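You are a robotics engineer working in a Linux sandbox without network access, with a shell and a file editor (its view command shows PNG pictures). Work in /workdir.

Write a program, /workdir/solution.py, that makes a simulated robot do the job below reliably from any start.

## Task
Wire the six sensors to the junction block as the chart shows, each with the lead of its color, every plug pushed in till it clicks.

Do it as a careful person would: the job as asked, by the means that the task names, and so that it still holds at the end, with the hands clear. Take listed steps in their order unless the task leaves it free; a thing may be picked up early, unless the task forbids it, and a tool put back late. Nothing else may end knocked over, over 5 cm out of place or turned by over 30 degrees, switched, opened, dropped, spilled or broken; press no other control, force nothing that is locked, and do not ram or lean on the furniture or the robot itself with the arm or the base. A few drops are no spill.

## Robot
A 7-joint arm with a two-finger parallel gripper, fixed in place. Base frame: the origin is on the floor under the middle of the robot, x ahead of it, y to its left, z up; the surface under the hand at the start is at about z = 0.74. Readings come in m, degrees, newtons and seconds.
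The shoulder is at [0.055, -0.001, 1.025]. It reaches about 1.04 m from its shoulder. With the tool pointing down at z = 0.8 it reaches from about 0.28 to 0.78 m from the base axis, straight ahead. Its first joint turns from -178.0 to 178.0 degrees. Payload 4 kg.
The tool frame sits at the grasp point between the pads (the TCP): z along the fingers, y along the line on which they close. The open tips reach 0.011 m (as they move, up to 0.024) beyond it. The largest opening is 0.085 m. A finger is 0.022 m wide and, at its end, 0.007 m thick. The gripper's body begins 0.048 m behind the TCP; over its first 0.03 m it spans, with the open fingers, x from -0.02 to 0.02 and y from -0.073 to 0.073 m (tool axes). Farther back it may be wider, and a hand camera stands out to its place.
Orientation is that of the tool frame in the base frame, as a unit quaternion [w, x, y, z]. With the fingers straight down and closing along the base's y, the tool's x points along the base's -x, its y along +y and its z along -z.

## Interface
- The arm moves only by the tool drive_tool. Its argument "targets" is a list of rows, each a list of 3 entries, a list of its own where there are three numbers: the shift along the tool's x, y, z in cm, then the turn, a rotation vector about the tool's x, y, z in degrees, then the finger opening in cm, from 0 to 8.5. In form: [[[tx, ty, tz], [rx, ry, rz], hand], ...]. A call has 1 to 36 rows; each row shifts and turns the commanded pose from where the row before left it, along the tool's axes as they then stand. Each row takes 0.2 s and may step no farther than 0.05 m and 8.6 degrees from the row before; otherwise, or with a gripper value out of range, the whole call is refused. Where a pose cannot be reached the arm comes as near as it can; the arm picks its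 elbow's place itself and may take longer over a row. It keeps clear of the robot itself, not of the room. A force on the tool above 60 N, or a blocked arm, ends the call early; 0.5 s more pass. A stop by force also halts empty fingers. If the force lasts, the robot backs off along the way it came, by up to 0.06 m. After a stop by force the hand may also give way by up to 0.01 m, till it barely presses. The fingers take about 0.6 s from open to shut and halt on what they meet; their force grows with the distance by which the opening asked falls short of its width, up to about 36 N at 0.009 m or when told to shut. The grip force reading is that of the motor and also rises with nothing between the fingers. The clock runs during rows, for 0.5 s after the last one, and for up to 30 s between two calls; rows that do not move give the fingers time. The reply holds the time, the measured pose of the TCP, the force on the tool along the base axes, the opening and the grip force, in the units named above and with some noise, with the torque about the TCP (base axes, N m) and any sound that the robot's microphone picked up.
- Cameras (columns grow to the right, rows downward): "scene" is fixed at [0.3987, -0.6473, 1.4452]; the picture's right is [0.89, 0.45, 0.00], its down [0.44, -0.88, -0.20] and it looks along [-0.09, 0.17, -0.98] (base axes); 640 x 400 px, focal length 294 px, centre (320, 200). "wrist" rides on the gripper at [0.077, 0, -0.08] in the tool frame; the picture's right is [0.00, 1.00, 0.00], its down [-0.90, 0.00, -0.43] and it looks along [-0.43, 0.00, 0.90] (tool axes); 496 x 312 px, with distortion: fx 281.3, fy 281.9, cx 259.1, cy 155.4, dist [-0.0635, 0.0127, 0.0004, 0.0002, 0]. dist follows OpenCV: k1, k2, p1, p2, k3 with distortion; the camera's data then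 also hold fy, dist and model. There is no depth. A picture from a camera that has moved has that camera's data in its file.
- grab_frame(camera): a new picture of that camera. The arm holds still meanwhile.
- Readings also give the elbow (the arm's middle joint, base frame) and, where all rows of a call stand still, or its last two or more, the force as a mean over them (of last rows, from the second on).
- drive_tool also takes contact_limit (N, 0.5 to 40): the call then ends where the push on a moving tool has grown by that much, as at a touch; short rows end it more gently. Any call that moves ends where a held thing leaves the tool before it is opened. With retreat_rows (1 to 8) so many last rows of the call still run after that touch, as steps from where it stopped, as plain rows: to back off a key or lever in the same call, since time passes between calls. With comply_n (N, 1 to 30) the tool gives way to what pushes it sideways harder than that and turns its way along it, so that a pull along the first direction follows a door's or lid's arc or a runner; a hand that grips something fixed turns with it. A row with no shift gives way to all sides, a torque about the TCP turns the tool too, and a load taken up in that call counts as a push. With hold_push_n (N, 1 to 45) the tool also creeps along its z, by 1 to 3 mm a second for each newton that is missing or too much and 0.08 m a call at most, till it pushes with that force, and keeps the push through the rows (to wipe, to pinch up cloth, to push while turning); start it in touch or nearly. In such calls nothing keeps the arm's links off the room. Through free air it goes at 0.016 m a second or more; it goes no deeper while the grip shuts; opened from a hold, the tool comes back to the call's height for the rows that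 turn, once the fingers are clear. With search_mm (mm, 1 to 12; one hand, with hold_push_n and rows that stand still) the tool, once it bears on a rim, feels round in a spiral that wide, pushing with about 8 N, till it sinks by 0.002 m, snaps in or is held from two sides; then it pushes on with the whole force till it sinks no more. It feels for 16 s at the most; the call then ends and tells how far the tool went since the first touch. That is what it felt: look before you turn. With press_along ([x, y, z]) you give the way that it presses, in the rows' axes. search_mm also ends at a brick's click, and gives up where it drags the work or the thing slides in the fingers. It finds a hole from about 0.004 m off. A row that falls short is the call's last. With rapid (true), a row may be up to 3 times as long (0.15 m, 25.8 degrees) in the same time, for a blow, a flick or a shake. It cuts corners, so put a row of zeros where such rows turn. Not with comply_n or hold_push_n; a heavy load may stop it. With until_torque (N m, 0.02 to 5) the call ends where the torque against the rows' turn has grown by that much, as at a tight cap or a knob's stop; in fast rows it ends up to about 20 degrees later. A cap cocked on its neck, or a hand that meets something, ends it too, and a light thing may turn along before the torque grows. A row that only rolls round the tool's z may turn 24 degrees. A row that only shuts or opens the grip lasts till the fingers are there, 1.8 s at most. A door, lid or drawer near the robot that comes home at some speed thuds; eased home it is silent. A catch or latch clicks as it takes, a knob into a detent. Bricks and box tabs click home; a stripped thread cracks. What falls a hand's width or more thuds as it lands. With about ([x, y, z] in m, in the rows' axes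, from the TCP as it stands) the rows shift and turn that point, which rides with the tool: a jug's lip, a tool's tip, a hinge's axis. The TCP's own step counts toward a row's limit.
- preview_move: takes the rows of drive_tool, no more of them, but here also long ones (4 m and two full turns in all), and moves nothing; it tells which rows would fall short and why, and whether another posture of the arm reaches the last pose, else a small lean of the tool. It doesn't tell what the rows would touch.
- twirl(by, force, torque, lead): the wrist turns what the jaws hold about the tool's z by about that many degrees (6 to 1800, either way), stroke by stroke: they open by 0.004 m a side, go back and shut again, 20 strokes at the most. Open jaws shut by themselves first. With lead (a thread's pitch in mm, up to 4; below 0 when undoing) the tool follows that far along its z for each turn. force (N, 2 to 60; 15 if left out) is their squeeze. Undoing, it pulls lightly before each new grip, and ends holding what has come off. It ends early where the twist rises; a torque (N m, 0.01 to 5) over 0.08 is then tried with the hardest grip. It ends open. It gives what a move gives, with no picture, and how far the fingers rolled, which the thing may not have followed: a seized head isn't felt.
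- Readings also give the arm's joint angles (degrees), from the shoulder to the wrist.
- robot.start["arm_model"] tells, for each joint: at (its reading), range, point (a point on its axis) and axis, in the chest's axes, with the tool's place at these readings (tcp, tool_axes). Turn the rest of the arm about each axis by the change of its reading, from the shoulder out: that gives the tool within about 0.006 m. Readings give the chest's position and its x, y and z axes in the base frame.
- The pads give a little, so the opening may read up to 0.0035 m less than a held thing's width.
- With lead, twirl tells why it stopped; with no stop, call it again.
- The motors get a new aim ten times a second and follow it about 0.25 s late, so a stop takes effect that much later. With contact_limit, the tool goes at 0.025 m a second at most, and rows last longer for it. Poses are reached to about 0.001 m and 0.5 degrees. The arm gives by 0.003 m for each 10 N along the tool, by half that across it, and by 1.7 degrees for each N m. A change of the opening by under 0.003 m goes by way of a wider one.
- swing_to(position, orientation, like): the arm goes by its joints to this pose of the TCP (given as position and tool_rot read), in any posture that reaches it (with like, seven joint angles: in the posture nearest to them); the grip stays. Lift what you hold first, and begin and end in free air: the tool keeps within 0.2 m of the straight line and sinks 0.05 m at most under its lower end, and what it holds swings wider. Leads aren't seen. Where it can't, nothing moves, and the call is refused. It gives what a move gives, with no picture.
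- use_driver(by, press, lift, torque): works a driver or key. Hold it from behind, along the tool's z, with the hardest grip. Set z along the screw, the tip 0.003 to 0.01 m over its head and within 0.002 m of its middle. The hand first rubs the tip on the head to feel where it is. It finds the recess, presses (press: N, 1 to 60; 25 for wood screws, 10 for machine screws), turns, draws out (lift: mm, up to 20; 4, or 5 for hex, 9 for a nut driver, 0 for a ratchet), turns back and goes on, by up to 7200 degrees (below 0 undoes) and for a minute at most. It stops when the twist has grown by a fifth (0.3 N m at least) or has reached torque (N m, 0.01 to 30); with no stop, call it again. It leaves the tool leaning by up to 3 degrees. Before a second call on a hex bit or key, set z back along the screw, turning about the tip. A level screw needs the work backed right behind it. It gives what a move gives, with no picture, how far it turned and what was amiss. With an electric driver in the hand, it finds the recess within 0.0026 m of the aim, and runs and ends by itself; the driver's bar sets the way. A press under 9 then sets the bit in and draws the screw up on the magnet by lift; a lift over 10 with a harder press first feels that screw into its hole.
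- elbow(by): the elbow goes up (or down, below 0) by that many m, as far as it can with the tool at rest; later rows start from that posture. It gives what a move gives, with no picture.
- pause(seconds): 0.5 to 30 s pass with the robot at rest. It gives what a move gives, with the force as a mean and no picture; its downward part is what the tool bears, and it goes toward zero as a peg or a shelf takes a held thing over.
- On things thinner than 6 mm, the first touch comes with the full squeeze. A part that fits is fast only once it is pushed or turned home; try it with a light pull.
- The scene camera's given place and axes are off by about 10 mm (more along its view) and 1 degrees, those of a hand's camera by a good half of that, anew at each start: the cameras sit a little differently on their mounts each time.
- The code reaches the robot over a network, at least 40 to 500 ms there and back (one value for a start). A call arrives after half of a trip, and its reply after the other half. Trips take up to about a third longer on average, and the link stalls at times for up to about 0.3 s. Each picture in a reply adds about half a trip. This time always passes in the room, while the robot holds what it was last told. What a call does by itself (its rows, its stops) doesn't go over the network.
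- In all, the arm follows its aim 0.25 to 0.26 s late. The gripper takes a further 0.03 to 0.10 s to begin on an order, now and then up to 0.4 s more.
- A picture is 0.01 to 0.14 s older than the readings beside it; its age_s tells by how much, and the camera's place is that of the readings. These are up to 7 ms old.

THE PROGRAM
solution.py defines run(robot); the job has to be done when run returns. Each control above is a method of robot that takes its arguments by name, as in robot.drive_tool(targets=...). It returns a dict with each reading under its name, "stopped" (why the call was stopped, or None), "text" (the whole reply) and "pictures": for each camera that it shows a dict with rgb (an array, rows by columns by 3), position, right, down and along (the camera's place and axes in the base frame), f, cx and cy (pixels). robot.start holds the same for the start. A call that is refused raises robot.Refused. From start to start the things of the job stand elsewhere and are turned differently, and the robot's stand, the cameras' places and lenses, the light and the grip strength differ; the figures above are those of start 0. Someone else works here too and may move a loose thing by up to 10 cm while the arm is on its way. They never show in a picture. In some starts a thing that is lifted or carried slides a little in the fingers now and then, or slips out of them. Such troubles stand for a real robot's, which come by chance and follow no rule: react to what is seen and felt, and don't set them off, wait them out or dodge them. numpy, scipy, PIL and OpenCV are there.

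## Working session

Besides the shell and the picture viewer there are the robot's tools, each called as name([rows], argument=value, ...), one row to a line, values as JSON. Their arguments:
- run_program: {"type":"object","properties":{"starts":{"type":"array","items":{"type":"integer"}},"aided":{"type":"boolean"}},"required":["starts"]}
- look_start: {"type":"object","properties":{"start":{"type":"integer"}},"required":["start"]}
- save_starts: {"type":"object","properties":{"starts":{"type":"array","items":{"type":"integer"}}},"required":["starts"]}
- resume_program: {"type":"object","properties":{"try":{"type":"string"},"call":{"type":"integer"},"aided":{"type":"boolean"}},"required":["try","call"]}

Start 0 reads:
time_s: 0.0
position: [0.159, -0.4313, 1.0154]
tool_rot: [0.0, 0.0, 1.0, 0.0]
contact_force: [0.4, 0.4, -0.1]
torque: [0.0, 0.0, 0.01]
width: 0.0854
gripper_force: 0.0
joint angles: [-76.1, 19.9, 1.6, 87.9, -0.6, 72.3, -102.2]
elbow: [0.0893, -0.1406, 1.4211]
chest position: [-0.0001, -0.0001, 1.0247]
chest axes: [[1.0, 0.0, 0.0], [0.0, 1.0, 0.0], [0.0, 0.0, 1.0]]
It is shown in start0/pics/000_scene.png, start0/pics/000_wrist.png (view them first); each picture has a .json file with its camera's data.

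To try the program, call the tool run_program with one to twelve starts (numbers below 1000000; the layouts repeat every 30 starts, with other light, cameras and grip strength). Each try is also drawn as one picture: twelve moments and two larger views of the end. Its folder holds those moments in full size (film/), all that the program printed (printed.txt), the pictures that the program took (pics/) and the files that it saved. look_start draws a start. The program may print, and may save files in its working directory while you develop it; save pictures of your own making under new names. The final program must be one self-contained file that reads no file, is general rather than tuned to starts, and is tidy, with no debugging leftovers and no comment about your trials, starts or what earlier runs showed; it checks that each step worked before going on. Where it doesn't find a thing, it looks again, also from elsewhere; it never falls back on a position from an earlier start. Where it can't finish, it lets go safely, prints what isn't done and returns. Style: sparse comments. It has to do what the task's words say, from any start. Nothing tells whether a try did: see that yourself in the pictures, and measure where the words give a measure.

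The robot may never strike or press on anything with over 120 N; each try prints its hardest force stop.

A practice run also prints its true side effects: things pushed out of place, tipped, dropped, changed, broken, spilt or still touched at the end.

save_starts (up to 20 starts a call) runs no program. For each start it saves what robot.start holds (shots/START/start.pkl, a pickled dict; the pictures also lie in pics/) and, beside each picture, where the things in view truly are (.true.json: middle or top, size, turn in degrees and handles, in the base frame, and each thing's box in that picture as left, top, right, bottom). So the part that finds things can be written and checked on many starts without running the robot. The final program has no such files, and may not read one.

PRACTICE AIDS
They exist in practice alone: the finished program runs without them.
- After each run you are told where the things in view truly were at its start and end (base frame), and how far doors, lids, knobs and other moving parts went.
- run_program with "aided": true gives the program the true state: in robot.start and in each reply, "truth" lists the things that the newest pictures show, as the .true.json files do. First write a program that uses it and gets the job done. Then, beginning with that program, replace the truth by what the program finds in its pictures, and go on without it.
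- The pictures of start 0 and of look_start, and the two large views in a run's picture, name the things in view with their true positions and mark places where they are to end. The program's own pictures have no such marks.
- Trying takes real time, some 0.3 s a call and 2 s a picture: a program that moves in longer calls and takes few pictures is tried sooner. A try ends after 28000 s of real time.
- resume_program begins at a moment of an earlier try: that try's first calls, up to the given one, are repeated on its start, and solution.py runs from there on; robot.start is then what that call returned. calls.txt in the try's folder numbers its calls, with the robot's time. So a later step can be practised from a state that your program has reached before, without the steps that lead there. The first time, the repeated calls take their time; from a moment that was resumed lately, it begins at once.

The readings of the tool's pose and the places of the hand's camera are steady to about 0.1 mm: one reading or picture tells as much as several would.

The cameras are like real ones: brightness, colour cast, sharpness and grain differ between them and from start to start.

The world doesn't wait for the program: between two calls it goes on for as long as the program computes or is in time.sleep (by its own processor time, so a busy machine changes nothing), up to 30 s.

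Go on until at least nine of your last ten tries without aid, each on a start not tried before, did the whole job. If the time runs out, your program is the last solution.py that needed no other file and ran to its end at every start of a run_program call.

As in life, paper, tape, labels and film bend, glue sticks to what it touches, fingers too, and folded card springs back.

```bash
cd /workdir; ls -laR . | head -50; cat start0/pics/*.json; nproc; free -g; python3 -c "import cv2, scipy, numpy; print(cv2.__version__, scipy.__version__, numpy.__version__)"
```

```text
.:
total 16
drwxr-xr-x  4 agent agent 4096 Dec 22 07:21 .
drwxr-xr-x 22 root  root  4096 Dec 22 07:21 ..
drwxr-xr-x  2 agent agent 4096 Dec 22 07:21 pics
drwxr-xr-x  3 agent agent 4096 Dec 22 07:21 start0

./pics:
total 8
drwxr-xr-x 2 agent agent 4096 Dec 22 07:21 .
drwxr-xr-x 4 agent agent 4096 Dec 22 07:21 ..

./start0:
total 12
drwxr-xr-x 3 agent agent 4096 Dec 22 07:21 .
drwxr-xr-x 4 agent agent 4096 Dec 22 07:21 ..
drwxr-xr-x 2 agent agent 4096 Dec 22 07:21 pics

./start0/pics:
total 612
drwxr-xr-x 2 agent agent   4096 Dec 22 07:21 .
drwxr-xr-x 3 agent agent   4096 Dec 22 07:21 ..
-rw-r--r-- 1 agent agent    197 Jan  1  1970 000_scene.json
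-rw-r--r-- 1 agent agent 386966 Jan  1  1970 000_scene.png
-rw-r--r-- 1 agent agent    275 Jan  1  1970 000_wrist.json
-rw-r--r-- 1 agent agent 219638 Jan  1  1970 000_wrist.png
{"position": [0.3987, -0.6473, 1.4452], "right": [0.8938, 0.4486, 0.0], "down": [0.4399, -0.8766, -0.195], "along": [-0.0875, 0.1743, -0.9808], "f": 294.0, "cx": 320.0, "cy": 200.0, "age_s": 0.025}{"position": [0.0828, -0.4325, 1.0934], "right": [-0.0005, 1.0, -0.0001], "down": [0.9029, 0.0004, 0.4297], "along": [0.4297, 0.0001, -0.9029], "f": 281.3, "cx": 259.1, "cy": 155.4, "fy": 281.9, "dist": [-0.0635, 0.0127, 0.0004, 0.0002, 0], "model": "radial", "age_s": 0.035}2
               total        used        free      shared  buff/cache   available
Mem:               3           0           3           0           0           3
Swap:              0           0           0
4.12.0 1.16.1 2.3.5
```

View /workdir/start0/pics/000_scene.png

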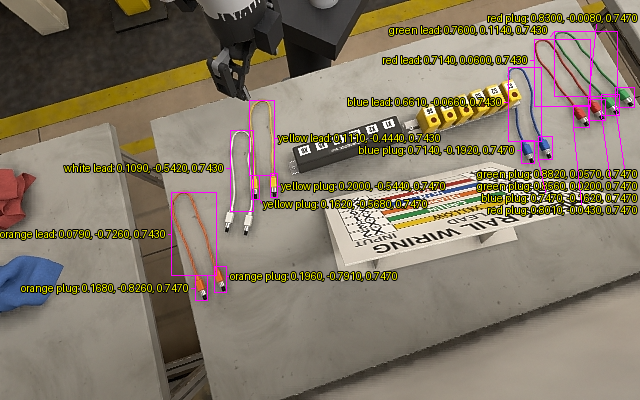

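View /workdir/start0/pics/000_wrist.png

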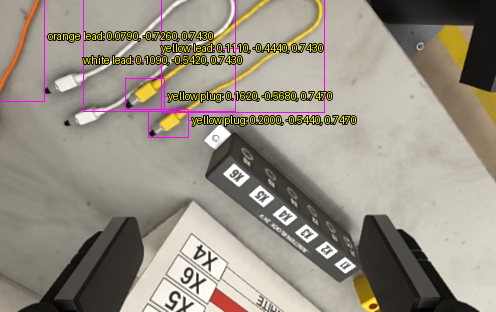

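save_starts(starts=[0,1,2,3,4,5,6,7,8,9,10,11,12,13,14])

```text
shots/0: start.pkl, pics/000_scene.true.json, pics/000_wrist.true.json
shots/1: start.pkl, pics/000_scene.true.json, pics/000_wrist.true.json
shots/2: start.pkl, pics/000_scene.true.json, pics/000_wrist.true.json
shots/3: start.pkl, pics/000_scene.true.json, pics/000_wrist.true.json
shots/4: start.pkl, pics/000_scene.true.json, pics/000_wrist.true.json
shots/5: start.pkl, pics/000_scene.true.json, pics/000_wrist.true.json
shots/6: start.pkl, pics/000_scene.true.json, pics/000_wrist.true.json
shots/7: start.pkl, pics/000_scene.true.json, pics/000_wrist.true.json
shots/8: start.pkl, pics/000_scene.true.json, pics/000_wrist.true.json
shots/9: start.pkl, pics/000_scene.true.json, pics/000_wrist.true.json
shots/10: start.pkl, pics/000_scene.true.json, pics/000_wrist.true.json
shots/11: start.pkl, pics/000_scene.true.json, pics/000_wrist.true.json
shots/12: start.pkl, pics/000_scene.true.json, pics/000_wrist.true.json
shots/13: start.pkl, pics/000_scene.true.json, pics/000_wrist.true.json
shots/14: start.pkl, pics/000_scene.true.json, pics/000_wrist.true.json
```

look_start(start=1)

```text
time_s: 0.0
position: [0.1261, -0.4421, 1.0249]
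tool_rot: [0.0, 0.0, 1.0, 0.0]
contact_force: [0.1, -0.6, -0.2]
torque: [0.01, 0.0, -0.02]
width: 0.0855
gripper_force: 0.0
joint angles: [-81.0, 20.1, 1.0, 85.7, -0.4, 74.2, -98.0]
elbow: [0.0764, -0.1432, 1.4223]
chest position: [-0.0001, -0.0001, 1.0247]
chest axes: [[1.0, 0.0, 0.0], [0.0, 1.0, 0.0], [0.0, 0.0, 1.0]]
pictures: runs/002_start1/pics/000_scene.png, runs/002_start1/pics/000_wrist.png
```

```bash
cd /workdir; cat shots/0/pics/000_scene.true.json; echo; cat shots/0/pics/000_wrist.true.json; echo; python3 -c "
import pickle
d=pickle.load(open('shots/0/start.pkl','rb'))
for k,v in d.items():
    if k=='pictures':
        for c,p in v.items(): print(c,{a:(b if a!='rgb' else b.shape) for a,b in p.items()})
    else: print(k,repr(v))
"
```

```text
{"time_s": 0.0, "things": [{"name": "yellow lead", "centre": [0.111, -0.444, 0.743], "corners": [[0.148, -0.545, 0.747], [0.186, -0.521, 0.747], [0.078, -0.358, 0.742], [0.051, -0.384, 0.742]], "top_z": 0.747, "box": [249, 100, 274, 175]}, {"name": "yellow plug", "centre": [0.2, -0.544, 0.747], "size": [0.015, 0.015, 0.059], "yaw": -148.0, "tilt": 90, "foot_top_z": [0.74, 0.755], "box": [270, 173, 277, 197]}, {"name": "yellow plug", "centre": [0.162, -0.568, 0.747], "size": [0.015, 0.015, 0.059], "yaw": -148.0, "tilt": 90, "foot_top_z": [0.74, 0.755], "box": [251, 175, 259, 199]}, {"name": "green lead", "centre": [0.76, 0.114, 0.743], "corners": [[0.676, 0.155, 0.742], [0.833, 0.035, 0.747], [0.859, 0.072, 0.747], [0.696, 0.178, 0.742]], "top_z": 0.747, "box": [554, 31, 617, 96]}, {"name": "green plug", "centre": [0.882, 0.057, 0.747], "size": [0.015, 0.015, 0.059], "yaw": -125.0, "tilt": 90, "foot_top_z": [0.74, 0.755], "box": [615, 87, 634, 107]}, {"name": "green plug", "centre": [0.856, 0.02, 0.747], "size": [0.015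, 0.015, 0.059], "yaw": -125.0, "tilt": 90, "foot_top_z": [0.74, 0.755], "box": [601, 94, 619, 115]}, {"name": "orange lead", "centre": [0.079, -0.726, 0.743], "corners": [[0.002, -0.689, 0.742], [0.147, -0.809, 0.747], [0.175, -0.773, 0.747], [0.019, -0.656, 0.742]], "top_z": 0.747, "box": [171, 192, 216, 275]}, {"name": "orange plug", "centre": [0.196, -0.791, 0.747], "size": [0.015, 0.015, 0.059], "yaw": -128.0, "tilt": 90, "foot_top_z": [0.74, 0.755], "box": [214, 266, 226, 292]}, {"name": "orange plug", "centre": [0.168, -0.826, 0.747], "size": [0.015, 0.015, 0.059], "yaw": -128.0, "tilt": 90, "foot_top_z": [0.74, 0.755], "box": [195, 275, 207, 300]}, {"name": "blue lead", "centre": [0.661, -0.066, 0.743], "corners": [[0.695, -0.172, 0.747], [0.729, -0.142, 0.747], [0.629, 0.021, 0.742], [0.603, 0.004, 0.742]], "top_z": 0.747, "box": [508, 67, 541, 141]}, {"name": "blue plug", "centre": [0.747, -0.162, 0.747], "size": [0.015, 0.015, 0.059], "yaw": -138.0, "tilt": 90, "foot_top_z": [0.74, 0.755], "box": [538, 136, 552, 159]}, {"name": "blue plug", "centre": [0.714, -0.192, 0.747], "size": [0.015, 0.015, 0.059], "yaw": -138.0, "tilt": 90, "foot_top_z": [0.74, 0.755], "box": [521, 140, 534, 163]}, {"name": "red lead", "centre": [0.714, 0.06, 0.743], "corners": [[0.637, 0.108, 0.742], [0.779, -0.025, 0.747], [0.808, 0.009, 0.747], [0.656, 0.131, 0.742]], "top_z": 0.747, "box": [534, 39, 590, 106]}, {"name": "red plug", "centre": [0.83, -0.008, 0.747], "size": [0.015, 0.015, 0.059], "yaw": -130.0, "tilt": 90, "foot_top_z": [0.74, 0.755], "box": [588, 99, 605, 120]}, {"name": "red plug", "centre": [0.801, -0.043, 0.747], "size": [0.015, 0.015, 0.059], "yaw": -130.0, "tilt": 90, "foot_top_z": [0.74, 0.755], "box": [573, 105, 589, 127]}, {"name": "white lead", "centre": [0.109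, -0.542, 0.743], "corners": [[0.139, -0.639, 0.747], [0.182, -0.625, 0.747], [0.076, -0.457, 0.742], [0.049, -0.471, 0.742]], "top_z": 0.747, "box": [230, 130, 253, 211]}]}
{"time_s": 0.0, "things": [{"name": "yellow lead", "centre": [0.111, -0.444, 0.743], "corners": [[0.148, -0.545, 0.747], [0.186, -0.521, 0.747], [0.078, -0.358, 0.742], [0.051, -0.384, 0.742]], "top_z": 0.747, "box": [161, -13, 324, 112]}, {"name": "yellow plug", "centre": [0.2, -0.544, 0.747], "size": [0.015, 0.015, 0.059], "yaw": -148.0, "tilt": 90, "foot_top_z": [0.74, 0.755], "box": [148, 109, 188, 137]}, {"name": "yellow plug", "centre": [0.162, -0.568, 0.747], "size": [0.015, 0.015, 0.059], "yaw": -148.0, "tilt": 90, "foot_top_z": [0.74, 0.755], "box": [125, 78, 164, 109]}, {"name": "green lead", "centre": [0.76, 0.114, 0.743], "corners": [[0.676, 0.155, 0.742], [0.833, 0.035, 0.747], [0.859, 0.072, 0.747], [0.696, 0.178, 0.742]], "top_z": 0.747}, {"name": "green plug", "centre": [0.882, 0.057, 0.747], "size": [0.015, 0.015, 0.059], "yaw": -125.0, "tilt": 90, "foot_top_z": [0.74, 0.755]}, {"name": "green plug", "centre": [0.856, 0.02, 0.747], "size": [0.015, 0.015, 0.059], "yaw": -125.0, "tilt": 90, "foot_top_z": [0.74, 0.755]}, {"name": "orange lead", "centre": [0.079, -0.726, 0.743], "corners": [[0.002, -0.689, 0.742], [0.147, -0.809, 0.747], [0.175, -0.773, 0.747], [0.019, -0.656, 0.742]], "top_z": 0.747, "box": [-4, -10, 44, 101]}, {"name": "orange plug", "centre": [0.196, -0.791, 0.747], "size": [0.015, 0.015, 0.059], "yaw": -128.0, "tilt": 90, "foot_top_z": [0.74, 0.755]}, {"name": "orange plug", "centre": [0.168, -0.826, 0.747], "size": [0.015, 0.015, 0.059], "yaw": -128.0, "tilt": 90, "foot_top_z": [0.74, 0.755]}, {"name": "blue lead", "centre": [0.661, -0.066, 0.743], "corners": [[0.695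, -0.172, 0.747], [0.729, -0.142, 0.747], [0.629, 0.021, 0.742], [0.603, 0.004, 0.742]], "top_z": 0.747}, {"name": "blue plug", "centre": [0.747, -0.162, 0.747], "size": [0.015, 0.015, 0.059], "yaw": -138.0, "tilt": 90, "foot_top_z": [0.74, 0.755]}, {"name": "blue plug", "centre": [0.714, -0.192, 0.747], "size": [0.015, 0.015, 0.059], "yaw": -138.0, "tilt": 90, "foot_top_z": [0.74, 0.755]}, {"name": "red lead", "centre": [0.714, 0.06, 0.743], "corners": [[0.637, 0.108, 0.742], [0.779, -0.025, 0.747], [0.808, 0.009, 0.747], [0.656, 0.131, 0.742]], "top_z": 0.747}, {"name": "red plug", "centre": [0.83, -0.008, 0.747], "size": [0.015, 0.015, 0.059], "yaw": -130.0, "tilt": 90, "foot_top_z": [0.74, 0.755]}, {"name": "red plug", "centre": [0.801, -0.043, 0.747], "size": [0.015, 0.015, 0.059], "yaw": -130.0, "tilt": 90, "foot_top_z": [0.74, 0.755]}, {"name": "white lead", "centre": [0.109, -0.542, 0.743], "corners": [[0.139, -0.639, 0.747], [0.182, -0.625, 0.747], [0.076, -0.457, 0.742], [0.049, -0.471, 0.742]], "top_z": 0.747, "box": [83, -15, 235, 111]}]}
stopped None
text 'time_s: 0.0\nposition: [0.159, -0.4313, 1.0154]\ntool_rot: [0.0, 0.0, 1.0, 0.0]\ncontact_force: [0.4, 0.4, -0.1]\ntorque: [0.0, 0.0, 0.01]\nwidth: 0.0854\ngripper_force: 0.0\njoint angles: [-76.1, 19.9, 1.6, 87.9, -0.6, 72.3, -102.2]\nelbow: [0.0893, -0.1406, 1.4211]\nchest position: [-0.0001, -0.0001, 1.0247]\nchest axes: [[1.0, 0.0, 0.0], [0.0, 1.0, 0.0], [0.0, 0.0, 1.0]]'
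time_s 0.0
position [0.159, -0.4313, 1.0154]
tool_rot [0.0, 0.0, 1.0, 0.0]
contact_force [0.4, 0.4, -0.1]
torque [0.0, 0.0, 0.01]
width 0.0854
gripper_force 0.0
joint angles [-76.1, 19.9, 1.6, 87.9, -0.6, 72.3, -102.2]
elbow [0.0893, -0.1406, 1.4211]
chest position [-0.0001, -0.0001, 1.0247]
chest axes [[1.0, 0.0, 0.0], [0.0, 1.0, 0.0], [0.0, 0.0, 1.0]]
scene {'position': array([ 0.3987, -0.6473,  1.4452]), 'right': array([0.8938, 0.4486, 0.    ]), 'down': array([ 0.4399, -0.8766, -0.195 ]), 'along': array([-0.0875,  0.1743, -0.9808]), 'f': 294.0, 'cx': 320.0, 'cy': 200.0, 'age_s': 0.025, 'rgb': (400, 640, 3)}
wrist {'position': array([ 0.0828, -0.4325,  1.0934]), 'right': array([-5.e-04,  1.e+00, -1.e-04]), 'down': array([9.029e-01, 4.000e-04, 4.297e-01]), 'along': array([ 4.297e-01,  1.000e-04, -9.029e-01]), 'f': 281.3, 'cx': 259.1, 'cy': 155.4, 'fy': 281.9, 'dist': array([-0.0635,  0.0127,  0.0004,  0.0002,  0.    ]), 'model': 'radial', 'age_s': 0.035, 'rgb': (312, 496, 3)}
arm_model {'at': [-76.09, 19.86, 1.64, 87.85, -0.58, 72.31, -102.18], 'range': [[-175.0, 175.0], [-126.0, 126.0], [-175.0, 175.0], [2.0, 145.0], [-175.0, 175.0], [-117.0, 117.0], [-175.0, 175.0]], 'point': [[0.06, 0.0, -0.1284], [0.0548, -0.0013, 0.0], [0.0658, -0.0722, 0.1979], [0.0892, -0.1402, 0.3957], [0.1373, -0.3329, 0.3323], [0.1588, -0.4315, 0.3001], [0.1589, -0.4315, 0.1326]], 'axis': [[0.0, 0.0, 1.0], [0.9707, 0.2403, 0.0], [-0.0816, 0.3297, -0.9406], [0.9768, 0.214, -0.0097], [-0.201, 0.9312, 0.304], [0.9775, 0.211, 0.0], [0.0001, -0.0001, 1.0]], 'slides': [False, False, False, False, False, False, False], 'tcp': [0.1589, -0.4314, -0.0094], 'tool_axes': [[-1.0, 0.0, 0.0001], [0.0, 1.0, 0.0001], [-0.0001, 0.0001, -1.0]]}
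```

View /workdir/runs/002_start1/pics/000_scene.png

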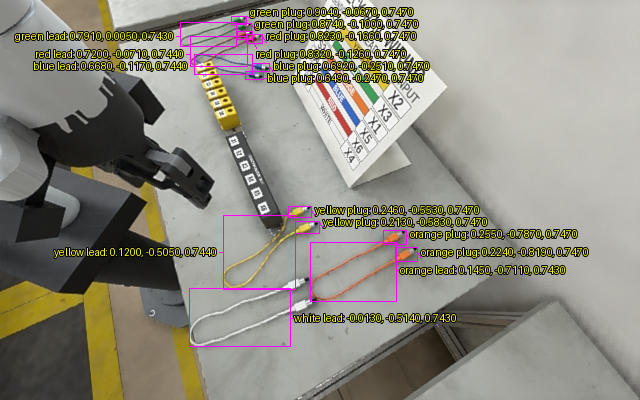

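View /workdir/runs/002_start1/pics/000_wrist.png

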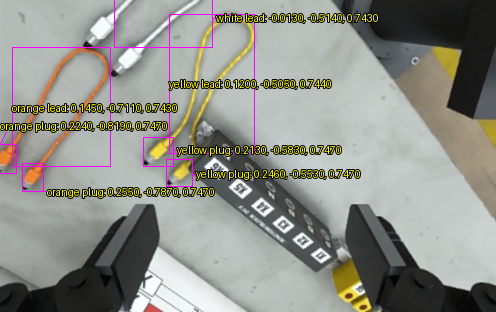

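save_starts(starts=[15,16,17,18,19,20,21,22,23,24,25,26,27,28,29])

```text
shots/15: start.pkl, pics/000_scene.true.json, pics/000_wrist.true.json
shots/16: start.pkl, pics/000_scene.true.json, pics/000_wrist.true.json
shots/17: start.pkl, pics/000_scene.true.json, pics/000_wrist.true.json
shots/18: start.pkl, pics/000_scene.true.json, pics/000_wrist.true.json
shots/19: start.pkl, pics/000_scene.true.json, pics/000_wrist.true.json
shots/20: start.pkl, pics/000_scene.true.json, pics/000_wrist.true.json
shots/21: start.pkl, pics/000_scene.true.json, pics/000_wrist.true.json
shots/22: start.pkl, pics/000_scene.true.json, pics/000_wrist.true.json
shots/23: start.pkl, pics/000_scene.true.json, pics/000_wrist.true.json
shots/24: start.pkl, pics/000_scene.true.json, pics/000_wrist.true.json
shots/25: start.pkl, pics/000_scene.true.json, pics/000_wrist.true.json
shots/26: start.pkl, pics/000_scene.true.json, pics/000_wrist.true.json
shots/27: start.pkl, pics/000_scene.true.json, pics/000_wrist.true.json
shots/28: start.pkl, pics/000_scene.true.json, pics/000_wrist.true.json
shots/29: start.pkl, pics/000_scene.true.json, pics/000_wrist.true.json
```

```bash
cd /workdir; mkdir -p tmp; cat > mont.py <<'E'
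import pickle,sys,numpy as np,cv2
def load(s): return pickle.load(open(f'shots/{s}/start.pkl','rb'))
for name,rng in (('a',range(0,6)),('b',range(6,12))):
    ims=[load(s)['pictures']['scene']['rgb'] for s in rng]
    m=np.vstack([np.hstack(ims[i:i+2]) for i in range(0,6,2)])
    cv2.imwrite(f'tmp/m{name}.png',m[...,::-1])
E
python3 mont.py
```

```text
(no output)
```

View /workdir/tmp/ma.png

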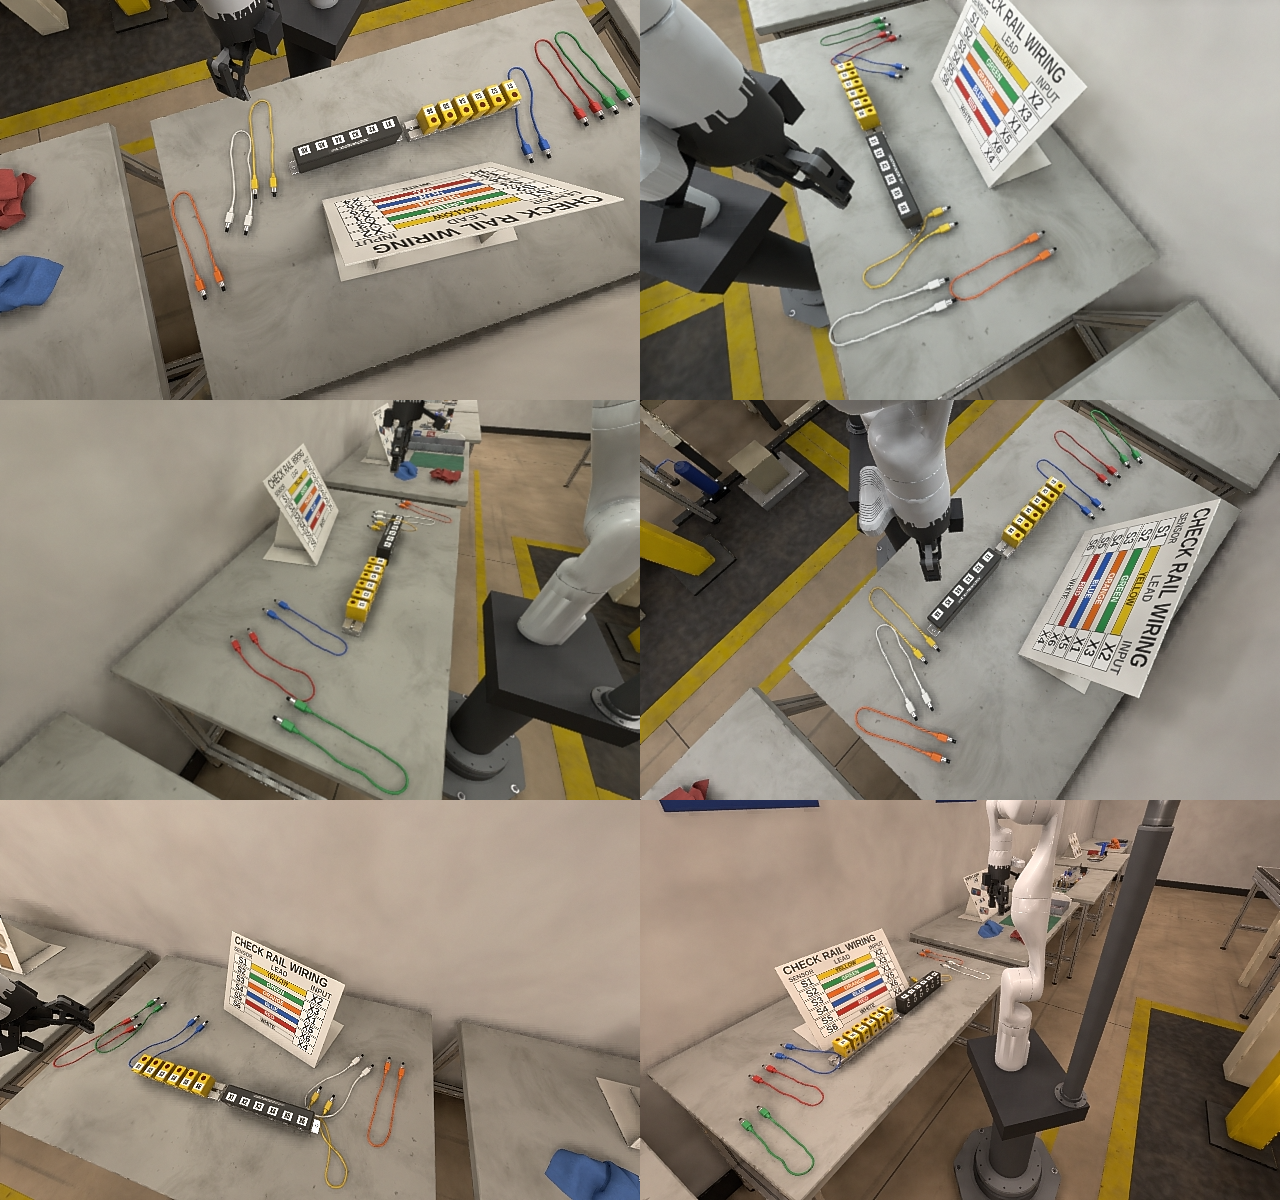

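```bash
cd /workdir; cat > mont.py <<'E'
import pickle,sys,numpy as np,cv2
def load(s): return pickle.load(open(f'shots/{s}/start.pkl','rb'))
for name,rng in (('b',range(6,18)),('c',range(18,30))):
    ims=[load(s)['pictures']['scene']['rgb'] for s in rng]
    m=np.vstack([np.hstack(ims[i:i+3]) for i in range(0,12,3)])
    cv2.imwrite(f'tmp/m{name}.png',m[...,::-1])
for s in range(30):
    d=load(s); print(s,d['position'],d['tool_rot'],d['pictures']['scene']['position'],d['pictures']['scene']['f'],d['pictures']['scene']['rgb'].shape,d['pictures']['wrist']['rgb'].shape,d['pictures']['wrist']['f'], d['chest position'], d['arm_model']['point'][1])
E
python3 mont.py
```

```text
0 [0.159, -0.4313, 1.0154] [0.0, 0.0, 1.0, 0.0] [ 0.3987 -0.6473  1.4452] 294.0 (400, 640, 3) (312, 496, 3) 281.3 [-0.0001, -0.0001, 1.0247] [0.0548, -0.0013, 0.0]
1 [0.1261, -0.4421, 1.0249] [0.0, 0.0, 1.0, 0.0] [ 0.056  -0.648   1.2863] 237.0 (400, 640, 3) (312, 496, 3) 281.3 [-0.0001, -0.0001, 1.0247] [0.0547, -0.0008, 0.0]
2 [0.5102, -0.1869, 1.0427] [0.0, 0.0, 1.0, 0.0] [0.4042 0.6398 1.2897] 267.4 (400, 640, 3) (312, 496, 3) 281.3 [0.0, 0.0001, 1.0247] [0.0601, -0.0054, 0.0]
3 [0.1852, -0.4443, 1.0076] [0.0, 0.0, 1.0, 0.0] [ 0.2203 -0.6463  1.4454] 255.3 (400, 640, 3) (312, 496, 3) 281.3 [0.0, -0.0001, 1.0247] [0.0549, -0.0016, 0.0]
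4 [0.5247, -0.1415, 1.0132] [0.0, 0.0, 1.0, 0.0] [ 0.058  -0.5044  1.448 ] 222.0 (400, 640, 3) (312, 496, 3) 281.3 [0.0, -0.0, 1.025] [0.0608, -0.0053, 0.0]
5 [-0.0059, -0.3763, 1.1109] [0.0, 0.0, 1.0, 0.0] [0.3967 0.638  1.4515] 308.1 (400, 640, 3) (312, 496, 3) 281.3 [-0.0, -0.0002, 1.0248] [0.0547, 0.0009, 0.0]
6 [0.0106, -0.4595, 1.007] [0.0, 0.0, 1.0, 0.0] [ 0.3985 -0.4998  1.445 ] 214.5 (400, 640, 3) (312, 496, 3) 281.3 [0.0, -0.0001, 1.0249] [0.0547, 0.0006, 0.0]
7 [0.4543, 0.0709, 1.1133] [0.0, 0.0, 1.0, 0.0] [0.2237 0.4921 1.2877] 214.5 (400, 640, 3) (312, 496, 3) 281.3 [-0.0001, 0.0001, 1.0247] [0.0571, -0.0045, 0.0]
8 [0.4657, 0.0573, 1.0371] [0.0, 0.0, 1.0, 0.0] [ 0.4085 -0.6429  1.4498] 256.0 (400, 640, 3) (312, 496, 3) 281.3 [-0.0001, 0.0, 1.0249] [0.057, -0.0045, 0.0]
9 [0.4132, 0.1963, 1.0489] [0.0, 0.0, 1.0, 0.0] [ 0.2291 -0.6447  1.2893] 238.4 (400, 640, 3) (312, 496, 3) 281.3 [0.0, 0.0002, 1.0249] [0.0602, -0.0054, 0.0]
10 [0.3254, -0.2984, 1.0156] [0.0, 0.0, 1.0, 0.0] [0.056  0.4922 1.4486] 323.3 (400, 640, 3) (312, 496, 3) 281.3 [-0.0, -0.0, 1.0249] [0.056, -0.0036, 0.0]
11 [0.4381, -0.0658, 1.0925] [0.0, 0.0, 1.0, 0.0] [ 0.3972 -0.4949  1.4461] 214.5 (400, 640, 3) (312, 496, 3) 281.3 [0.0002, -0.0001, 1.0249] [0.0618, -0.0051, 0.0]
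12 [0.3227, -0.3272, 1.0858] [0.0, 0.001, 1.0, 0.0] [0.0597 0.4965 1.4489] 241.6 (400, 640, 3) (312, 496, 3) 281.3 [-0.0001, 0.0001, 1.0247] [0.0559, -0.0034, 0.0]
13 [0.4259, -0.1725, 1.103] [0.0, 0.001, 1.0, 0.0] [ 0.0515 -0.6506  1.2845] 214.5 (400, 640, 3) (312, 496, 3) 281.3 [-0.0, 0.0, 1.0249] [0.06, -0.0054, 0.0]
14 [0.0612, -0.4559, 1.0101] [0.0, 0.0, 1.0, 0.0] [ 0.3971 -0.4993  1.4452] 224.4 (400, 640, 3) (312, 496, 3) 281.3 [-0.0, 0.0, 1.0248] [0.0546, 0.0, 0.0]
15 [0.4867, -0.2419, 1.0195] [0.0, 0.0, 1.0, 0.0] [0.2309 0.6468 1.4501] 214.5 (400, 640, 3) (312, 496, 3) 281.3 [-0.0, -0.0001, 1.0248] [0.0593, -0.0053, 0.0]
16 [0.4966, -0.0961, 1.0393] [0.0, 0.0, 1.0, 0.0] [ 0.2222 -0.6406  1.4484] 332.8 (400, 640, 3) (312, 496, 3) 281.3 [-0.0002, -0.0, 1.0248] [0.0619, -0.005, 0.0]
17 [0.3333, 0.3169, 1.0544] [0.0, 0.001, 1.0, 0.0] [ 0.4019 -0.4909  1.4481] 260.3 (400, 640, 3) (312, 496, 3) 281.3 [0.0, 0.0002, 1.0247] [0.0641, -0.0035, 0.0]
18 [0.4519, -0.3022, 1.0281] [0.0, 0.0, 1.0, 0.0] [ 0.0579 -0.4963  1.2877] 248.6 (400, 640, 3) (312, 496, 3) 281.3 [0.0, 0.0003, 1.0248] [0.0578, -0.0049, 0.0]
19 [0.2862, 0.3425, 1.1089] [0.0, 0.0, 1.0, 0.0] [0.4014 0.4985 1.445 ] 237.0 (400, 640, 3) (312, 496, 3) 281.3 [-0.0, -0.0, 1.0249] [0.0645, -0.0029, 0.0]
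20 [0.3822, -0.2555, 1.1158] [0.0, 0.0, 1.0, 0.0] [ 0.0578 -0.493   1.2891] 236.2 (400, 640, 3) (312, 496, 3) 281.3 [-0.0001, 0.0, 1.0249] [0.0585, -0.0052, 0.0]
21 [0.1798, -0.4231, 1.0509] [0.0, 0.0, 1.0, 0.0] [ 0.3972 -0.6465  1.4456] 283.3 (400, 640, 3) (312, 496, 3) 281.3 [0.0002, -0.0, 1.0249] [0.0548, -0.0015, 0.0]
22 [0.1613, -0.4308, 1.0764] [0.0, 0.0, 1.0, -0.001] [0.4051 0.4898 1.4501] 256.4 (400, 640, 3) (312, 496, 3) 281.3 [-0.0001, -0.0, 1.0247] [0.0554, -0.0027, 0.0]
23 [0.3353, -0.3147, 1.0371] [0.0, 0.0, 1.0, 0.0] [ 0.393  -0.4954  1.4474] 214.5 (400, 640, 3) (312, 496, 3) 281.3 [0.0001, 0.0001, 1.0248] [0.056, -0.0036, 0.0]
24 [0.1933, -0.4172, 1.0701] [0.0, 0.0, 1.0, 0.0] [0.0598 0.492  1.2918] 305.3 (400, 640, 3) (312, 496, 3) 281.3 [0.0003, 0.0, 1.0249] [0.0549, -0.0017, 0.0]
25 [0.4575, -0.0455, 1.1155] [0.0, 0.0, 1.0, 0.0] [ 0.4077 -0.6396  1.4523] 274.8 (400, 640, 3) (312, 496, 3) 281.3 [0.0001, 0.0, 1.0248] [0.0618, -0.0051, 0.0]
26 [0.396, -0.2305, 1.1162] [0.0, 0.0, 1.0, 0.0] [ 0.3953 -0.4944  1.4468] 240.4 (400, 640, 3) (312, 496, 3) 281.3 [-0.0001, -0.0, 1.0247] [0.0587, -0.0052, 0.0]
27 [0.0968, -0.4828, 1.0064] [0.0, 0.0, 1.0, 0.0] [ 0.4004 -0.6463  1.4454] 262.0 (400, 640, 3) (312, 496, 3) 281.3 [0.0, 0.0001, 1.0248] [0.0546, -0.0005, 0.0]
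28 [0.3348, -0.3152, 1.0169] [0.0, 0.0, 1.0, 0.0] [ 0.3931 -0.6439  1.4481] 214.5 (400, 640, 3) (312, 496, 3) 281.3 [-0.0, 0.0001, 1.025] [0.056, -0.0036, 0.0]
29 [0.3646, -0.2804, 1.1015] [0.0, 0.0, 1.0, 0.0] [0.4021 0.6362 1.2942] 321.6 (400, 640, 3) (312, 496, 3) 281.3 [0.0, -0.0002, 1.0249] [0.0569, -0.0044, 0.0]
```

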